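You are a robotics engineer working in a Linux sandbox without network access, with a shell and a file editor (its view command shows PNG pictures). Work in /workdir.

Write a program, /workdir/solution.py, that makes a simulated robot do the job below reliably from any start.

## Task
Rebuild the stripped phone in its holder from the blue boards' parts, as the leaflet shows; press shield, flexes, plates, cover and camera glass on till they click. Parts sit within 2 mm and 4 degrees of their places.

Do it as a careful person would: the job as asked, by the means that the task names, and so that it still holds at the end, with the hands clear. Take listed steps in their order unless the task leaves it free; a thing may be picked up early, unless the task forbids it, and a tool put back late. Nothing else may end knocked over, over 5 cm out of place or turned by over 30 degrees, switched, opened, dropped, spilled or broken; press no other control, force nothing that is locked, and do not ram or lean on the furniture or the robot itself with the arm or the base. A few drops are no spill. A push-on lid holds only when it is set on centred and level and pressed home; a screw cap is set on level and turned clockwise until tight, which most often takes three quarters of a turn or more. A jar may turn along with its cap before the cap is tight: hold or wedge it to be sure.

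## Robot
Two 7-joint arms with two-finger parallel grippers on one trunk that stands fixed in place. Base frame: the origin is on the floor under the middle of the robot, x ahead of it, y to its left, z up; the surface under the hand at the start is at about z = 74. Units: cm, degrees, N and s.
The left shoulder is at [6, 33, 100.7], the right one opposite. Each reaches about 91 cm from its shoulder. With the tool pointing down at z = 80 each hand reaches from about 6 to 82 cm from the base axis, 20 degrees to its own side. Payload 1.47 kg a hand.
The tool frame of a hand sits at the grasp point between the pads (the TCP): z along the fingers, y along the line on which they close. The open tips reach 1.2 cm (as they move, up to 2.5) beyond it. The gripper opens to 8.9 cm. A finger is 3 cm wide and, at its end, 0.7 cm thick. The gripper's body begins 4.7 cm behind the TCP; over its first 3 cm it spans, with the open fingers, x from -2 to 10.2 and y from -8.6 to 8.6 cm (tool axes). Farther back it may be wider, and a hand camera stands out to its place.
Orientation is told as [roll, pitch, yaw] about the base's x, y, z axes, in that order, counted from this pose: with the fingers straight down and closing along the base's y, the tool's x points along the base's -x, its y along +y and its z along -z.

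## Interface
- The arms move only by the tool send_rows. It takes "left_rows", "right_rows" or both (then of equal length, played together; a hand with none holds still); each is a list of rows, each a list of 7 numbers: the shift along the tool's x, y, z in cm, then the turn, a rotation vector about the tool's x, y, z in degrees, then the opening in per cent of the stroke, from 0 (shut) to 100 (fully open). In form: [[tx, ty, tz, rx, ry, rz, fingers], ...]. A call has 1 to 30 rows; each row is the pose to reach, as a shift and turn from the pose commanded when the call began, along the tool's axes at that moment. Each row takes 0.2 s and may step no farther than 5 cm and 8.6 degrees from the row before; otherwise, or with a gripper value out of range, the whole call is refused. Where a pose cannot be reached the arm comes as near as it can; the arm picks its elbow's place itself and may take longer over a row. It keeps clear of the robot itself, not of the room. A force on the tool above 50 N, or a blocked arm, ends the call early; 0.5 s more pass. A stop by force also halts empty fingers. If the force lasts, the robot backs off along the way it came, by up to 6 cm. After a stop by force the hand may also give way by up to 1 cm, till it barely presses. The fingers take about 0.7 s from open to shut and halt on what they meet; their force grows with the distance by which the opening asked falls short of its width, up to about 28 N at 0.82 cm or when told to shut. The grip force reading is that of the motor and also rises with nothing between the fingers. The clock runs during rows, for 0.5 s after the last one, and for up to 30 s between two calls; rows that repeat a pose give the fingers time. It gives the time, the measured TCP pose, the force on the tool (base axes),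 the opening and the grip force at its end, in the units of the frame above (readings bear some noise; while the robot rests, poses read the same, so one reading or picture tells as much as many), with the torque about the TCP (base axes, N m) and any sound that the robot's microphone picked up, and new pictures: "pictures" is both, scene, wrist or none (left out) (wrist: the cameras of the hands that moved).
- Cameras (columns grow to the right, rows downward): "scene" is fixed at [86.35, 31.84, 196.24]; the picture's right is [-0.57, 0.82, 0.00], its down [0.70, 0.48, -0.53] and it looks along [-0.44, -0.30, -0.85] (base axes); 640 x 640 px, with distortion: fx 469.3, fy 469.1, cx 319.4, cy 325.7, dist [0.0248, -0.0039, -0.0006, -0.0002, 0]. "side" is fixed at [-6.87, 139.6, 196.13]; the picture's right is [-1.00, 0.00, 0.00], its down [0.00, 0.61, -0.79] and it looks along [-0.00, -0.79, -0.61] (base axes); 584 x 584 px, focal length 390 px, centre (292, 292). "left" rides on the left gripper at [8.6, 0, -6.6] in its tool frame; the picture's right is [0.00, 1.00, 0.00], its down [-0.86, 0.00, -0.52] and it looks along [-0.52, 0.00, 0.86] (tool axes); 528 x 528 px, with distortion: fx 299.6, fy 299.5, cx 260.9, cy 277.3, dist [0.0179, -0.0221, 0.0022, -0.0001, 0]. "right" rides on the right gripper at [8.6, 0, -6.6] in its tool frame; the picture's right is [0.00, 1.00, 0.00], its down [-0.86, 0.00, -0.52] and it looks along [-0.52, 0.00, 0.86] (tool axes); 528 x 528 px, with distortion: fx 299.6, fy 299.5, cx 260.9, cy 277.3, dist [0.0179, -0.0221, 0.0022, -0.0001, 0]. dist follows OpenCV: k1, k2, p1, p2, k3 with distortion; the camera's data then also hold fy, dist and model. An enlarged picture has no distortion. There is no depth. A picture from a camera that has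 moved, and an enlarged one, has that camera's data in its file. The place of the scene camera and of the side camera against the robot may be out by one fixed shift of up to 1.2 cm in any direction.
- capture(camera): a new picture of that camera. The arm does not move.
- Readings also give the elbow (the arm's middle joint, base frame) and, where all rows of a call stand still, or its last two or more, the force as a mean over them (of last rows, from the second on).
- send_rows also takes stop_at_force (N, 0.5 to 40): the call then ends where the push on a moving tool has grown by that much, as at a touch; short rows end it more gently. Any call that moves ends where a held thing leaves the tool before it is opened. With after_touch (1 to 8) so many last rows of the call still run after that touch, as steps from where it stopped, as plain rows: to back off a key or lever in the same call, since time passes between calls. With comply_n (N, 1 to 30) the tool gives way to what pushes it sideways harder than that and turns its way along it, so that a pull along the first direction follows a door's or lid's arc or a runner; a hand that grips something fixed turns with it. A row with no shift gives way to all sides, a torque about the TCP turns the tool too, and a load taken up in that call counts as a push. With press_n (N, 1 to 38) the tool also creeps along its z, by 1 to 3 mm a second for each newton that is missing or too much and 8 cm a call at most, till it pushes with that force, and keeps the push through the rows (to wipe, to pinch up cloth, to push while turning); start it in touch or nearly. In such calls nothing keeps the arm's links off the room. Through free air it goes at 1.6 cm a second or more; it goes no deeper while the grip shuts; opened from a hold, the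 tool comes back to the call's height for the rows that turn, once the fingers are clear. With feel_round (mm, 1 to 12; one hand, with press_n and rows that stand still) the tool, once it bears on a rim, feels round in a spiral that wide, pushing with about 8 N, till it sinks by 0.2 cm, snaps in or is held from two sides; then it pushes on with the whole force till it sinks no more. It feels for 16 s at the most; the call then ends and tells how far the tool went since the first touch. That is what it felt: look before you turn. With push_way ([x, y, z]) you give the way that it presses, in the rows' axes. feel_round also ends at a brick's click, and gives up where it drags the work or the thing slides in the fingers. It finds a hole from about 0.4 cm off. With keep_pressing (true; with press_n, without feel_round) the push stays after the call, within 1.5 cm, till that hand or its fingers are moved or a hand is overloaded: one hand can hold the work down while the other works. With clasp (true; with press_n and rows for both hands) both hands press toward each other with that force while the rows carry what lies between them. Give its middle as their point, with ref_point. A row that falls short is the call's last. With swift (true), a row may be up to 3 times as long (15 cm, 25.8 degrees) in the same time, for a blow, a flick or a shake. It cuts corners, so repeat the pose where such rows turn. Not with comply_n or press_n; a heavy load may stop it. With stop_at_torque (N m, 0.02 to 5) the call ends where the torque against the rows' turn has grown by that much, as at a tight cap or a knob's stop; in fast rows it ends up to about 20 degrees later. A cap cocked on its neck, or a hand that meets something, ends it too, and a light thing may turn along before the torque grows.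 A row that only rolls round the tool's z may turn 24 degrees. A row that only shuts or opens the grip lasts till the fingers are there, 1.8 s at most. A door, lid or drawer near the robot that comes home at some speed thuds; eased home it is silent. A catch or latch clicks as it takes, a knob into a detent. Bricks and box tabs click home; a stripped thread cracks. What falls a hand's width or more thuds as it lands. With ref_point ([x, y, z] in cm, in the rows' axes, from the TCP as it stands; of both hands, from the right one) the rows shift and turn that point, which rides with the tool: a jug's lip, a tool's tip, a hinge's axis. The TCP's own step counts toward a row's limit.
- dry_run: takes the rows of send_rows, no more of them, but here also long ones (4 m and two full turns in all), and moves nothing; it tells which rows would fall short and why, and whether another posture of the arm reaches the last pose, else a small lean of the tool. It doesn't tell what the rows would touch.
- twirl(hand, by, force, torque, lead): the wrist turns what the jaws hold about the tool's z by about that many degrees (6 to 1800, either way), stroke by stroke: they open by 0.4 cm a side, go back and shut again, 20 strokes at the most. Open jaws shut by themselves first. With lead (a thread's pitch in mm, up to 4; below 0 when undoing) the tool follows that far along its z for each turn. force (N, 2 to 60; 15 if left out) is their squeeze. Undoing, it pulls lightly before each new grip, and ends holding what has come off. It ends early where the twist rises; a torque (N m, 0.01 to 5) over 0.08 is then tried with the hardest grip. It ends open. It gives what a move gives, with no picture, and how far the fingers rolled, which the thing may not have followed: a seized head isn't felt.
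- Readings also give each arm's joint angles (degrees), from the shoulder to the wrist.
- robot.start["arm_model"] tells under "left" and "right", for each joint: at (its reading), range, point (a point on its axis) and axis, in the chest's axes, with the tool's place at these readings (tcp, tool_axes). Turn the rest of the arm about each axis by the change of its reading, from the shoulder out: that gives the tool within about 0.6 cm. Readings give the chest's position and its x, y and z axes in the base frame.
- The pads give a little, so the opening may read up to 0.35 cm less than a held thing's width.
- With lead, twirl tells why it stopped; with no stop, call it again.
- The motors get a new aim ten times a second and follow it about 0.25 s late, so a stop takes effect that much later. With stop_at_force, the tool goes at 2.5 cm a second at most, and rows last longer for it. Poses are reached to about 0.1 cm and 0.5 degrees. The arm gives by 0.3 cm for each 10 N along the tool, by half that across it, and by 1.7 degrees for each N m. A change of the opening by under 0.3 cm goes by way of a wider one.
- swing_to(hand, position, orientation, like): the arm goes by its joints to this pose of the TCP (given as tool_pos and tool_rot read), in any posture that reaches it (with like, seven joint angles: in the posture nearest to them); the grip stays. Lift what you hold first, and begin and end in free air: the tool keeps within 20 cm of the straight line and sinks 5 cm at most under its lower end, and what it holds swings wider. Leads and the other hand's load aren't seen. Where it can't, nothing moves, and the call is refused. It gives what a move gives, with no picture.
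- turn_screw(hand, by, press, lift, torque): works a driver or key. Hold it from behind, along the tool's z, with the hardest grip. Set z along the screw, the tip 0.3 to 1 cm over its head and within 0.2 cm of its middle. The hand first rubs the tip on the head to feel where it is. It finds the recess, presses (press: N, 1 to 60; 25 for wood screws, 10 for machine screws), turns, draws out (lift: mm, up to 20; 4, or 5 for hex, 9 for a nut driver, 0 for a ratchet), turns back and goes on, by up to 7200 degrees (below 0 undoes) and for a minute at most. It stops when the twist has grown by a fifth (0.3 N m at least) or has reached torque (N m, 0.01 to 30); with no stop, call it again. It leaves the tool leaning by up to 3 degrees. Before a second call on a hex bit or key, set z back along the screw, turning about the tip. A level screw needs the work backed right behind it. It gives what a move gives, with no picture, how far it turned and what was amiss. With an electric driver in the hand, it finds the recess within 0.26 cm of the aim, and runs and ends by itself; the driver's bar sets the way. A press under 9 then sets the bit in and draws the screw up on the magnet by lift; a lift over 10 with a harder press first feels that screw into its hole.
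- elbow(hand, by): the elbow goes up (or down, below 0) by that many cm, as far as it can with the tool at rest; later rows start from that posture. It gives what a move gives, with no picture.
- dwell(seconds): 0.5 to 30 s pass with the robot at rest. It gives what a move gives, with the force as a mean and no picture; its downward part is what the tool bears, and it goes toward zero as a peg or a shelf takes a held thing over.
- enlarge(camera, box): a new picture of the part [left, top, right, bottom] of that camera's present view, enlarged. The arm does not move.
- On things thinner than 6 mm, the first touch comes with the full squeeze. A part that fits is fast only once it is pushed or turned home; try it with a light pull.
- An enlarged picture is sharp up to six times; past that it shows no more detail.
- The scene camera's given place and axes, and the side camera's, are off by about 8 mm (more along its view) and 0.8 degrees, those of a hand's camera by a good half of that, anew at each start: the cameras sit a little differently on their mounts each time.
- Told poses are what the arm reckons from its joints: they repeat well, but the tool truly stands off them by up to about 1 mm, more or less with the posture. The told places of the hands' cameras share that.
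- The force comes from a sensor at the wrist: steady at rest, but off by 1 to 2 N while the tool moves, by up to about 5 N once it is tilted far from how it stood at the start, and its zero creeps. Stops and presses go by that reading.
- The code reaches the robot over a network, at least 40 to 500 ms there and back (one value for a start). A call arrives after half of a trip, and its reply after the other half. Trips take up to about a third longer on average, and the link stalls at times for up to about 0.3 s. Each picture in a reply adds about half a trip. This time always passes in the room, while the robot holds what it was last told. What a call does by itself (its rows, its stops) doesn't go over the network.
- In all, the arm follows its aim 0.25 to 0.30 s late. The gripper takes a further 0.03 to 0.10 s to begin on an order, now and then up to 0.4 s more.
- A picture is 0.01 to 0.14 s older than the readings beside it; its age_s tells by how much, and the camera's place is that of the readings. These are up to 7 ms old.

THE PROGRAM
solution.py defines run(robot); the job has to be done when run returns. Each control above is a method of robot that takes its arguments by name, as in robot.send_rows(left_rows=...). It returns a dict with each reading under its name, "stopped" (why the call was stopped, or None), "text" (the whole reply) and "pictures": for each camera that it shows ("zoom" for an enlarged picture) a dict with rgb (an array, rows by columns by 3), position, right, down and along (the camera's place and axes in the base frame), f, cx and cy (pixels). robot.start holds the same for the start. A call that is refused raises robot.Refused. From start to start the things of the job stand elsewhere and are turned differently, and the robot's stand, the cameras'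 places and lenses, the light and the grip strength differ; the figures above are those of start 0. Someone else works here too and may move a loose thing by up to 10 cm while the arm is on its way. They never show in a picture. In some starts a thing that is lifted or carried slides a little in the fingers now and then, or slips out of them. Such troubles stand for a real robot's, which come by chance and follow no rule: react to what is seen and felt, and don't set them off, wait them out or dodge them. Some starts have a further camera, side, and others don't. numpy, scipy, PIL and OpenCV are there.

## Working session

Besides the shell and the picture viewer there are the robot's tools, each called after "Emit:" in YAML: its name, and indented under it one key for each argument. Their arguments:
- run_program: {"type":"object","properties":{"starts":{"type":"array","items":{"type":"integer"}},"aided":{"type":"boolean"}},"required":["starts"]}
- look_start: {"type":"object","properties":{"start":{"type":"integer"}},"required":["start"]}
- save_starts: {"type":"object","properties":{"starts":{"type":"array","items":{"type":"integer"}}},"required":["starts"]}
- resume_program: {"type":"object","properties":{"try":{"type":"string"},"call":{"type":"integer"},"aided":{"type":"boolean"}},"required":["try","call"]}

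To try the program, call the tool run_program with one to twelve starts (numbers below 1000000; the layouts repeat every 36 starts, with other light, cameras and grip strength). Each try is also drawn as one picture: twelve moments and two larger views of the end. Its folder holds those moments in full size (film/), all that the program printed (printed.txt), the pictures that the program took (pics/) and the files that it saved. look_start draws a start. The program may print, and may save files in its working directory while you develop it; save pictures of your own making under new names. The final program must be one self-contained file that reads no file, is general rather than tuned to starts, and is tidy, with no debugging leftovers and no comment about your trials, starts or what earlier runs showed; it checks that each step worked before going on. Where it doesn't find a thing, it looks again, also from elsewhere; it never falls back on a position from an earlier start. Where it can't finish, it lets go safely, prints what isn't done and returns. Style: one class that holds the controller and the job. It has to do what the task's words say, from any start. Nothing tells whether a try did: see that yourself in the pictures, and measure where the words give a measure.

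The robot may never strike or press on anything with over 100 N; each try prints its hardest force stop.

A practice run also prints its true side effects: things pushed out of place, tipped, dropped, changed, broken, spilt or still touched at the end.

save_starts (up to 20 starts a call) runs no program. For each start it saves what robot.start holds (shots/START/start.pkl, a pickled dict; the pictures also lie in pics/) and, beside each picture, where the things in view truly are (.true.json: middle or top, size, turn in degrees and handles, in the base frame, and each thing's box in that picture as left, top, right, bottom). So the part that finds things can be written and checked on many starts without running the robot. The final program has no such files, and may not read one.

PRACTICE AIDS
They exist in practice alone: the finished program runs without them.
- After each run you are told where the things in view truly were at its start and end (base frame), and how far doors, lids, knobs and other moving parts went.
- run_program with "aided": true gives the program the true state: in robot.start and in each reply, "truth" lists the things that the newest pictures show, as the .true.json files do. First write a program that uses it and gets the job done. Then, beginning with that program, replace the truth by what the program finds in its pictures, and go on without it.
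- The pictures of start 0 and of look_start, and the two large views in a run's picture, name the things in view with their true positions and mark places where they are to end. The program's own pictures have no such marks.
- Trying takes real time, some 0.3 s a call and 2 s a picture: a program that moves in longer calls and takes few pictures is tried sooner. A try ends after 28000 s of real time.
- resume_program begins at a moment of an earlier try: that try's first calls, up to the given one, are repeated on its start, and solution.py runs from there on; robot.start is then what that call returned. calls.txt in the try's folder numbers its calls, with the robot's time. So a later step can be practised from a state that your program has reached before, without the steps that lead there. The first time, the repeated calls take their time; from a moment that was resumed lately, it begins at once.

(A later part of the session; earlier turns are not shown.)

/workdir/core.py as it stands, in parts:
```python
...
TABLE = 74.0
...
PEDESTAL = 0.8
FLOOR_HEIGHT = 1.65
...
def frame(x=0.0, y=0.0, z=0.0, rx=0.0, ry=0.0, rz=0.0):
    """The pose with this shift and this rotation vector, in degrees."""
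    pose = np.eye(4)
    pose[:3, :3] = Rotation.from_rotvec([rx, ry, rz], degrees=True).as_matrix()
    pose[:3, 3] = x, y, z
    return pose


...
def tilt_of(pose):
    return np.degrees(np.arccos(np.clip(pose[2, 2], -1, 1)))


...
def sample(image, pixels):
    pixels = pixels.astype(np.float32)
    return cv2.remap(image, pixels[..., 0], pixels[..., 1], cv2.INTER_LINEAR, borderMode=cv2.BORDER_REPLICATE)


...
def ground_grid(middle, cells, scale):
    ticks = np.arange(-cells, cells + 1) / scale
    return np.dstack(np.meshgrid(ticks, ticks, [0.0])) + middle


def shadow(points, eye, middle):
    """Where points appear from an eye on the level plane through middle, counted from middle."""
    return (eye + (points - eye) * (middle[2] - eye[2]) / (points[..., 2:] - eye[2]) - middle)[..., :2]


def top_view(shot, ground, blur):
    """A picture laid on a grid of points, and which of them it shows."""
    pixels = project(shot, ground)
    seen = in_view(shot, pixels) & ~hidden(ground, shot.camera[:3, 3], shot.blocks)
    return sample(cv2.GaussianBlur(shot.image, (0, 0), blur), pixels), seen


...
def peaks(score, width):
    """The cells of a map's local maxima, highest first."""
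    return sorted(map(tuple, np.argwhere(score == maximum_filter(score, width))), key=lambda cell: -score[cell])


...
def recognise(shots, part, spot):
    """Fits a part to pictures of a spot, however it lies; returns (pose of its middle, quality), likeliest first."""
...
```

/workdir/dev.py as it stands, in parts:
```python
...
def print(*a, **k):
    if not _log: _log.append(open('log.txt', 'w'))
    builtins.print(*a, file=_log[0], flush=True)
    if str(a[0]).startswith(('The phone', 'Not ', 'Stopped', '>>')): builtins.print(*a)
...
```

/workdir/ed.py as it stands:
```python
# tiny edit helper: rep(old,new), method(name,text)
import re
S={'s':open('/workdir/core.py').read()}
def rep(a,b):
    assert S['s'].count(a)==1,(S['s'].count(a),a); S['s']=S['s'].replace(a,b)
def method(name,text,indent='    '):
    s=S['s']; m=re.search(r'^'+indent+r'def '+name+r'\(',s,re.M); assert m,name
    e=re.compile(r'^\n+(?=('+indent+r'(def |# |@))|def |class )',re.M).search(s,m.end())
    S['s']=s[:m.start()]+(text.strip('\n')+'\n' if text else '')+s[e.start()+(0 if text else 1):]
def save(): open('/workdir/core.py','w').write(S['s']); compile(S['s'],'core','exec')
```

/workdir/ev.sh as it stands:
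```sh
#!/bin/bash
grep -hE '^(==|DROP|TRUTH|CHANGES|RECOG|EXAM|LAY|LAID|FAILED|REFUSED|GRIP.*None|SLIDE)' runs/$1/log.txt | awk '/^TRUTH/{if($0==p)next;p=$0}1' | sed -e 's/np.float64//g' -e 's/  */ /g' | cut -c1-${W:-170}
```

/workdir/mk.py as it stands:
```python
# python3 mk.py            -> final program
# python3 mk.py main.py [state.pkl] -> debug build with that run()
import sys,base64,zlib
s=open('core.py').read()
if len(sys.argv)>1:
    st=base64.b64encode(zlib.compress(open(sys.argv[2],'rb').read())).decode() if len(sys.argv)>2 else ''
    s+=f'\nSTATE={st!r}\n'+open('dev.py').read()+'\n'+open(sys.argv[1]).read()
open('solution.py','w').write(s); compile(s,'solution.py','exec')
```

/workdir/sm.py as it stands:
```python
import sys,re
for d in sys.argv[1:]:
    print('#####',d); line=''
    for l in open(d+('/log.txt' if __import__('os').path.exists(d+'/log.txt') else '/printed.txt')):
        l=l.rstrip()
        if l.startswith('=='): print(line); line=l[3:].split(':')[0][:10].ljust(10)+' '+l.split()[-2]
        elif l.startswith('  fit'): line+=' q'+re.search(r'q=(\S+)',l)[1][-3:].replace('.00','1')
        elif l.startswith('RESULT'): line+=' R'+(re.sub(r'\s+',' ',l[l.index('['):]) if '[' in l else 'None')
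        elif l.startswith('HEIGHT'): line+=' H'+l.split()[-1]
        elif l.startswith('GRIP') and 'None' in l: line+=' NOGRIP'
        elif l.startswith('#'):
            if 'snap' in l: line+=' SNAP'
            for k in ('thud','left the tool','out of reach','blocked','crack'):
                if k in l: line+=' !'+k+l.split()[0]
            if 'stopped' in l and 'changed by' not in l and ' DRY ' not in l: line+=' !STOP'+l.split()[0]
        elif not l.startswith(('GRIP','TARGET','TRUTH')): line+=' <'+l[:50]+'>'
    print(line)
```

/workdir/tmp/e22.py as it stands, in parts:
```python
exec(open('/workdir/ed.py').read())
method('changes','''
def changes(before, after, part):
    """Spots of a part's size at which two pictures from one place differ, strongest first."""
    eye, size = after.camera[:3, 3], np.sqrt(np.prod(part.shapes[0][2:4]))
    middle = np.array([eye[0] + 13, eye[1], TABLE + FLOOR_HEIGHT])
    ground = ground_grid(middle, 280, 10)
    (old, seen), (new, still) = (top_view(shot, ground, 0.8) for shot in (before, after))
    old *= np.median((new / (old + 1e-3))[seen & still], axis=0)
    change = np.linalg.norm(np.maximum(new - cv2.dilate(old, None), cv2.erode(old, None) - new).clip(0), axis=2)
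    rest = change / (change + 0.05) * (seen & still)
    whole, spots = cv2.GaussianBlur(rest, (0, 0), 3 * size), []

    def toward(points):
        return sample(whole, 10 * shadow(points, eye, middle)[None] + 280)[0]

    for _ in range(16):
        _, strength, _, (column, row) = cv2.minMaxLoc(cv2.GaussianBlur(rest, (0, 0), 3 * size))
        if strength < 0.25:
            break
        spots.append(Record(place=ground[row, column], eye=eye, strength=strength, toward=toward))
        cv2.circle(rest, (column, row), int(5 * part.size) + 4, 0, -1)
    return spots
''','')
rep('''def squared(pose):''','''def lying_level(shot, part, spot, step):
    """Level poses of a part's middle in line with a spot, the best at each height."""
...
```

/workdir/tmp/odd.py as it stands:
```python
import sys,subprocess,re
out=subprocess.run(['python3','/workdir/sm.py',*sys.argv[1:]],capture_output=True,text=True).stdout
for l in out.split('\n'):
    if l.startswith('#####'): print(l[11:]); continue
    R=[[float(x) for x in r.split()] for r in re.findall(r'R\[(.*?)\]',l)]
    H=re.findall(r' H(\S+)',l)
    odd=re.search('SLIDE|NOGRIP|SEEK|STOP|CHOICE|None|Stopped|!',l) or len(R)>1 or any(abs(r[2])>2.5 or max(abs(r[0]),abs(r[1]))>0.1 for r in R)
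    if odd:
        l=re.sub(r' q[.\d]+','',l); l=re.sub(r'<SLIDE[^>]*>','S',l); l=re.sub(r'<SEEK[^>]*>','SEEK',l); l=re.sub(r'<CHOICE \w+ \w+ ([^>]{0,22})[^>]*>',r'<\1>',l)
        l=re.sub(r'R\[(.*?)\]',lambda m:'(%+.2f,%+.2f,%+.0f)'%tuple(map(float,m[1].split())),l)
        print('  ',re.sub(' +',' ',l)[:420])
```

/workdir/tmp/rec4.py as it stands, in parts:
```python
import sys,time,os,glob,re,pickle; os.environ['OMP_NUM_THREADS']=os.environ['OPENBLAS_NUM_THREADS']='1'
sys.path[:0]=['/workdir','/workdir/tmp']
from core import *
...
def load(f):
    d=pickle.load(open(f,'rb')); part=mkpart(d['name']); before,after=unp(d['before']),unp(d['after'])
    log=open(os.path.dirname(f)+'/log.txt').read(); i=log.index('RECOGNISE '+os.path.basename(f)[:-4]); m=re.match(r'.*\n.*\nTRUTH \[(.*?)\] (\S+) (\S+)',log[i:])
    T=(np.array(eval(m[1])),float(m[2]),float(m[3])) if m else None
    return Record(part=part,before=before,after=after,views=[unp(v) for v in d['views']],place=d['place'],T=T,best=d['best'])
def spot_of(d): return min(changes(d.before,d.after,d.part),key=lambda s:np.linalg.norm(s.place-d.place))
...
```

```bash
cd /workdir; cat > tmp/e23.py <<'E'
exec(open('/workdir/ed.py').read())
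method('changes','''
def changes(before, after, part):
    """Spots of a part's size at which two pictures from one place differ, also close beside its pedestal."""
    eye, size = after.camera[:3, 3], np.sqrt(np.prod(part.shapes[0][2:4]))
    middle = np.array([eye[0] + 13, eye[1], TABLE + FLOOR_HEIGHT])
    ground = ground_grid(middle, 280, 10)
    (old, seen), (new, still) = (top_view(shot, ground, 0.8) for shot in (before, after))
    old *= np.median((new / (old + 1e-3))[seen & still], axis=0)
    change = np.linalg.norm(np.maximum(new - cv2.dilate(old, None), cv2.erode(old, None) - new).clip(0), axis=2)
    change = change / (change + 0.05) * (seen & still)
    beside = np.linalg.norm(ground - part.pedestal[:3, 3], axis=2) > 0.5 * part.size + 0.4
    whole, rest = (cv2.GaussianBlur(image, (0, 0), 3 * size) for image in (change, change * beside))

    def toward(points):
        return sample(whole, 10 * shadow(points, eye, middle)[None] + 280)[0]

    spots = []
    for image in (whole, rest):
        spots += [Record(place=ground[cell], eye=eye, strength=image[cell], toward=toward)
                  for cell in peaks(image, int(15 * size)) if image[cell] > 0.25
                  and all(np.linalg.norm(ground[cell] - spot.place) > 0.5 * part.size for spot in spots)]
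    return spots
''','')
save()
E
python3 tmp/e23.py
python3 - <<'E'
s=open('/workdir/tmp/rec4.py').read()
s=s.replace("    return Record(part=part,","    st=pickle.load(open(sorted(glob.glob(os.path.dirname(f)+'/state_*.pkl'))[0],'rb')) if glob.glob(os.path.dirname(f)+'/state_*.pkl') else None\n    part.pedestal=st['vars']['board'][part.hand]@frame(*part.home,PEDESTAL) if st else frame()\n    return Record(part=part,")
open('/workdir/tmp/rec4.py','w').write(s)
E
cat > tmp/rec6.py <<'E'
import sys; sys.path[:0]=['/workdir','/workdir/tmp']
from rec4 import *
def one(f):
    d=load(f)
    if d.T is None: return None
    S=changes(d.before,d.after,d.part); sp=min(S,key=lambda s:np.linalg.norm((s.place-d.T[0])[:2]))
    if np.linalg.norm((d.place-d.T[0])[:2])>4.5 : return None
    t=time.time(); p,q=recognise(d.views,d.part,sp)[0]
    e=lambda p,q: f'{np.linalg.norm(p[:3,3]-d.T[0]):.1f} t{tilt_of(p):.0f} q{q:.2f}'
    return f'{f[5:-4]:36s} n{len(S)} true t{d.T[2]:.0f} | old {e(*d.best)} | new {e(p,q)} {time.time()-t:.0f}s'
fs=sorted(glob.glob('runs/044*/r[0-9]*.pkl'))
for r in Pool(2).imap(one,fs,1):
    if r: print(r,flush=True)
E
time timeout 560 python3 tmp/rec6.py
```

```text
044_start0/r022_front_camera         n13 true t90 | old 0.1 t90 q0.88 | new 0.1 t90 q0.88 8s
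044_start0/r026_front_camera         n5 true t90 | old 0.0 t90 q0.91 | new 0.0 t90 q0.91 8s
044_start0/r030_front_camera         n4 true t0 | old 0.1 t0 q1.00 | new 0.1 t0 q1.00 9s
044_start0/r075_battery              n2 true t8 | old 0.1 t8 q0.79 | new 0.1 t8 q0.79 31s
044_start0/r117_back_cover           n2 true t12 | old 0.1 t12 q0.97 | new 0.1 t12 q0.97 68s
044_start0/r126_back_cover           n2 true t0 | old 0.2 t0 q0.95 | new 0.2 t0 q0.95 52s
044_start0/r142_camera_glass         n3 true t0 | old 0.1 t0 q0.86 | new 0.1 t0 q0.86 13s
044_start1/r061_chip_shield          n3 true t13 | old 0.0 t0 q0.82 | new 0.0 t0 q0.82 11s
044_start1/r065_chip_shield          n3 true t29 | old 0.1 t27 q0.97 | new 0.1 t27 q0.97 18s
044_start1/r081_long_flex            n3 true t21 | old 0.1 t20 q0.93 | new 0.1 t20 q0.93 21s
044_start1/r108_board_plate          n2 true t13 | old 0.1 t13 q0.95 | new 0.1 t13 q0.95 30s
044_start12/r062_chip_shield         n3 true t0 | old 0.2 t2 q0.92 | new 0.2 t2 q0.92 18s
044_start12/r103_back_cover          n2 true t11 | old 0.1 t10 q0.91 | new 0.1 t10 q0.91 63s
044_start13/r068_battery_flex        n3 true t32 | old 0.2 t30 q0.99 | new 0.2 t30 q0.99 30s
044_start13/r075_battery_flex        n3 true t10 | old 0.1 t9 q1.00 | new 0.1 t9 q1.00 19s
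044_start13/r081_battery_flex        n3 true t10 | old 0.1 t9 q1.00 | new 0.1 t9 q1.00 13s
044_start13/r090_battery_flex        n3 true t10 | old 0.1 t10 q1.00 | new 0.1 t10 q1.00 13s
044_start13/r108_charging_coil       n3 true t0 | old 0.2 t0 q0.93 | new 0.2 t0 q0.93 10s
044_start13/r121_dock_plate          n3 true t4 | old 2.9 t90 q0.50 | new 0.1 t6 q0.76 18s
044_start15/r071_long_flex           n2 true t93 | old 0.4 t51 q0.73 | new 0.4 t51 q0.73 11s
044_start15/r091_dock_plate          n3 true t0 | old 3.1 t116 q0.61 | new 0.1 t0 q0.84 17s
044_start16/r074_long_flex           n3 true t0 | old 0.2 t0 q1.00 | new 0.2 t0 q1.00 11s
044_start16/r094_board_plate         n2 true t15 | old 3.9 t151 q0.30 | new 0.2 t15 q0.90 17s
044_start16/r104_board_plate         n8 true t15 | old 3.9 t156 q0.30 | new 0.2 t14 q0.76 18s
044_start2/r075_long_flex            n2 true t4 | old 0.1 t4 q0.98 | new 0.1 t4 q0.98 9s
044_start2/r088_charging_coil        n2 true t0 | old 0.1 t0 q0.94 | new 0.1 t0 q0.94 8s
044_start2/r102_board_plate          n2 true t18 | old 0.2 t18 q0.88 | new 0.2 t18 q0.88 12s
044_start20/r057_battery             n2 true t0 | old 0.3 t0 q0.81 | new 0.3 t0 q0.81 18s
044_start20/r081_charging_coil       n2 true t0 | old 0.3 t0 q0.79 | new 0.3 t0 q0.79 8s
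044_start20/r090_dock_plate          n2 true t20 | old 0.1 t20 q0.87 | new 0.1 t20 q0.87 13s
044_start4/r011_main_board           n7 true t0 | old 0.1 t0 q0.96 | new 0.1 t0 q0.96 12s
044_start4/r060_battery              n2 true t6 | old 0.2 t7 q0.91 | new 0.2 t6 q0.91 18s
044_start4/r071_chip_shield          n3 true t13 | old 0.1 t13 q0.91 | new 0.1 t13 q0.91 7s
044_start4/r098_dock_plate           n8 true t0 | old 2.4 t155 q0.72 | new 0.1 t0 q0.77 12s
044_start4/r106_dock_plate           n7 true t0 | old 0.1 t0 q0.81 | new 0.1 t0 q0.81 12s
044_start4/r124_back_cover           n2 true t19 | old 0.2 t18 q0.98 | new 0.2 t18 q0.98 23s
044_start5/r062_chip_shield          n4 true t0 | old 0.2 t0 q0.93 | new 0.2 t0 q0.93 7s
044_start5/r093_dock_plate           n2 true t16 | old 0.1 t16 q0.83 | new 0.1 t16 q0.83 13s
044_start5/r117_camera_glass         n2 true t57 | old 0.1 t59 q0.83 | new 0.1 t59 q0.83 8s
044_start5/r120_camera_glass         n3 true t26 | old 0.1 t27 q0.97 | new 0.1 t27 q0.97 9s
044_start6/r064_headphone_jack       n4 true t0 | old 0.1 t0 q0.94 | new 0.1 t0 q0.94 10s
044_start6/r100_long_flex            n2 true t19 | old 0.2 t19 q0.98 | new 0.2 t19 q0.98 8s
044_start6/r121_dock_plate           n2 true t0 | old 0.2 t0 q0.73 | new 0.2 t0 q0.73 14s
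044_start6/r135_back_cover           n2 true t15 | old 0.2 t15 q0.98 | new 0.2 t15 q0.98 23s
044_start9/r067_battery_flex         n24 true t39 | old 0.1 t29 q0.95 | new 0.1 t29 q0.95 10s
044_start9/r079_long_flex            n2 true t19 | old 0.1 t18 q0.92 | new 0.1 t18 q0.92 8s
044_start9/r096_dock_plate           n2 true t7 | old 0.1 t5 q0.84 | new 0.1 t5 q0.84 13s
real	7m4.155s
user	11m27.556s
sys	0m14.366s
```

```bash
cd /workdir; cp core.py core_v13.py; W=150 ./ev.sh 044_start13 | sed -n '/== battery flex/,/== long/p' | grep -v RECOG; W=150 ./ev.sh 044_start0 | sed -n '/== back/,/== camera/p'| grep -v RECOG;  W=150 ./ev.sh 044_start4 | sed -n '/== dock plate/,/== board/p'| grep -v RECOG; W=150 ./ev.sh 044_start15 | sed -n '/== camera glass/,$p'| grep -v RECOG; python3 tmp/odd.py runs/044_* | grep -v review | grep -c .; grep -hE 'REFUSED|out of reach' runs/044*/log.txt | cut -c1-200 | head
```

```text
== battery flex: state 332 t=563.8
DROP battery flex 0.29 0 [67.275 -8.119 77.092]
CHANGES c067 [([66.9, -20.9], 0.78), ([66.5, -13.7], 0.75)]
EXAMINED battery flex (0.99, [67.06, -13.89, 75.12], -54, 30) (0.97, [67.04, -13.9, 75.17], -53, 155) cpu 8
TRUTH [67.2, -13.8, 75.1] -54.0 32
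LAY battery flex upright (2.2, 0.85) heading 36 tilt 30 grip [ 0. 0. -0.1 -20. 0. 0. ] to 0 0
LAID True
GRIP battery flex None
CHANGES c074 [([66.9, -20.9], 0.78), ([58.3, 3.1], 0.73)]
EXAMINED battery flex (1.0, [58.55, 3.28, 74.07], -88, 9) (1.0, [58.55, 3.26, 74.17], -88, 171) cpu 8
TRUTH [58.6, 3.4, 74.1] -88.0 10
LAY battery flex upright (2.2, 0.85) heading 2 tilt 9 grip [ 0. 0. -0.1 0. 0. 90. ] to -35 0
LAID True
GRIP battery flex None
CHANGES c080 [([66.9, -21.0], 0.78), ([57.9, 2.8], 0.71)]
EXAMINED battery flex (1.0, [58.13, 3.12, 74.07], -114, 9) (1.0, [58.12, 3.11, 74.16], -114, 171) cpu 9
TRUTH [58.2, 3.2, 74.1] -114.0 10
LAY battery flex upright (2.2, 0.85) heading -24 tilt 9 grip [ 0. 0. -0.1 0. 0. 90. ] to -35 0
LAID True
CHANGES c089 [([66.9, -20.9], 0.78), ([62.8, 9.5], 0.71)]
EXAMINED battery flex (1.0, [63.19, 10.05, 74.01], -125, 10) (1.0, [63.18, 10.04, 74.11], -125, 170) cpu 8
TRUTH [63.2, 10.1, 74.1] -125.0 10
LAY battery flex upright (2.2, 0.85) heading -35 tilt 10 grip [ 0. 0. -0.1 0. 0. 90. ] to -35 0
LAID True
== long flex: state 558 t=988.5
== back cover: state 620 t=887.1
DROP back cover 0.48 0 [78.885 -2.565 78.792]
CHANGES c116 [([82.7, -24.7], 0.71), ([78.6, -13.4], 0.69)]
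EXAMINED back cover (0.97, [79.22, -12.94, 75.46], -92, 12) (0.97, [79.4, -13.0, 76.37], -92, 168) cpu 18
TRUTH [79.3, -13.0, 76.0] -92.0 12
LAY back cover upright (13.6, 6.0) heading -2 tilt 12 grip [-6.6 1.9 0.5 5. 0. 0. ] to 0 0
LAID True
GRIP back cover None
CHANGES c125 [([82.5, -23.5], 0.71), ([63.9, -0.9], 0.58)]
EXAMINED back cover (0.95, [63.49, -1.34, 73.85], -90, 0) (0.93, [63.5, -1.34, 74.75], -90, 180) cpu 20
TRUTH [63.5, -1.3, 74.5] -90.0 0
== camera glass: state 721 t=1066.6
== dock plate: state 534 t=710.9
DROP dock plate 0.95 0 [74.463 -1.813 77.471]
CHANGES c097 [([75.0, 19.8], 0.78), ([74.8, -1.3], 0.52), ([57.3, 42.0], 0.31), ([54.1, 37.0], 0.31), ([44.7, 42.0], 0.31), ([49.7, 35.8], 0.31)]
EXAMINED dock plate (0.72, [74.46, -2.85, 75.88], 91, 155) cpu 10
TRUTH [74.5, -0.5, 76.4] -90.0 0
LAY dock plate overturned ((2.4), (5.3)) heading 1 tilt 25 grip [ -1. -0. -0.1 15.7 -15.7 -89. ] to 35 0
LAID True
CHANGES c105 [([75.0, 19.8], 0.78), ([48.6, 9.0], 0.54), ([56.9, 38.0], 0.29), ([44.7, 36.5], 0.29), ([45.6, 42.1], 0.29), ([40.9, 38.1], 0.29)]
EXAMINED dock plate (0.81, [47.26, 8.75, 74.06], -58, 0) (0.93, [47.25, 8.74, 74.22], -58, 180) cpu 10
TRUTH [47.3, 8.8, 74.1] -58.0 0
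== board plate: state 629 t=861.3
== camera glass: state 598 t=782.7
DROP camera glass 0.89 0 [76.508 8.568 77.417]
CHANGES c118 [([76.5, 13.8], 0.79), ([80.1, 22.8], 0.77)]
EXAMINED camera glass (0.88, [77.59, 13.75, 73.93], -79, 3) (0.88, [77.58, 13.68, 74.25], 102, 169) cpu 6
LAY camera glass upright (3.25, 1.73) heading 11 tilt 3 grip [ 0. 0. 0.1 0. 0. -90. ] to 35 0
LAID True
CHANGES c134 [([62.9, 8.2], 0.81), ([80.1, 22.7], 0.76)]
EXAMINED camera glass (0.86, [63.38, 7.96, 73.94], -54, 3) (0.92, [63.39, 7.92, 74.33], -54, 174) cpu 6
49
#663 t992.0 l tip [69.088 22.192 77.613] yaw 53.5 tilt [-21.3 -16.9] gap 3.27 7.1N F [-0.2, -0.1, -0.5] E [ 35  31 104] J [  -6   80   77   48  -90  112 -175]  left hand out of reach, approached as fa
#664 t993.0 l tip [68.948 22.262 78.843] yaw 53.5 tilt [-21.3 -16.9] gap 3.27 7.1N F [-0.1, 0.0, -0.3] E [ 36  31 105] J [  -6   81   82   48  -93  115 -176]  left hand out of reach, approached as far
#665 t993.9 l tip [68.965 22.347 79.977] yaw 54.1 tilt [-21.8 -17. ] gap 3.27 7.1N F [0.1, -0.5, -0.4] E [ 35  31 105] J [  -7   80   82   48  -93  115 -175]  left hand out of reach, approached as far
#666 t995.0 l tip [68.921 22.423 80.109] yaw 53.6 tilt [-21.8 -17.1] gap 3.27 7.5N F [-0.3, -0.2, -0.6] E [ 35  32 105] J [  -8   80   82   50  -92  115 -175]  left hand out of reach, approached as fa
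#669 t1000.1 l tip [68.914 22.513 81.051] yaw 53.6 tilt [-21.8 -17. ] gap 3.75 0.0N F [-0.2, 0.0, -0.4] E [ 35  32 106] J [  -8   79   83   49  -93  116 -176]  left hand out of reach, approached as fa
#670 t1001.1 l tip [68.843 22.603 82.078] yaw 54.1 tilt [-21.8 -17.5] gap 3.75 0.0N F [-0.2, -0.4, -0.4] E [ 35  32 106] J [  -7   78   83   49  -93  117 -175]  left hand out of reach, approached as f
#437 t674.2 r tip [69.286  4.746 77.746] yaw -87.2 tilt [0.1 0.4] gap 8.13 0.0N F [-0.4, 0.1, -1.1] E [ 28 -13 102] J [  41   78    6   28  134  -45 -117]  right hand out of reach, approached as far a
```

```bash
cd /workdir; python3 mk.py; cmp solution.py core.py && echo same; awk 'length>120' solution.py | wc -l; grep -nE 'print|open\(|pickle|truth|TODO' solution.py; python3 - <<'E'
import ast,re
s=open('/workdir/solution.py').read(); t=ast.parse(s)
names=[n.name for n in ast.walk(t) if isinstance(n,ast.FunctionDef)]+[x.id for n in t.body if isinstance(n,ast.Assign) for y in n.targets for x in ast.walk(y) if isinstance(x,ast.Name)]+[a.asname or a.name for n in t.body if isinstance(n,(ast.Import,ast.ImportFrom)) for a in n.names]
print([n for n in names if len(re.findall(r'\b'+n+r'\b',s))<2])
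E
sed -n 18,36p solution.py
```

```text
same
0
40:# rings: half axes of printed ellipses, for a part whose body looks like its seat. hollow: shapes seen from below.
1363:            print("Stopped:", trouble)
1368:        print("Not fitted: " + ", ".join(missing) if missing else "The phone is rebuilt.")
['__init__']

SIDE = {"left": 1, "right": -1}
STROKE = 8.88
LEAN = 45
EASY_TURN = 55
PACE = 1.2  # cm a row over the table: within longer rows the hand dips
SHOULDER = {"left": (6, 33, 0), "right": (6, -33, 0)}  # from the chest
ARM_REACH, WRIST_OFFSET, HAND_LENGTH = 64, 7.6, 24.7
STRETCHED = 25  # the elbow's angle at the arm's longest reach
# A finger as boxes: how far out from its pad and back from its tip each lies, and its half sizes.
FINGER = [(0.34, 2.95, (1.58, 0.39, 3.0)), (0.9, 3.5, (0.95, 0.5, 3.0)), (0.9, 6.5, (1.9, 1.9, 2.3))]
WALL = -40  # the wrist keeps to the left of this
OVERSTEP = 17  # and no farther than this on the side of the other arm
SWIVEL = {"left": 20, "right": -25}  # third joint: turns both elbows to the left, away from the wall
TABLE = 74.0
BOARD_THICKNESS = 0.5
PEDESTAL = 0.8
FLOOR_HEIGHT = 1.65
```

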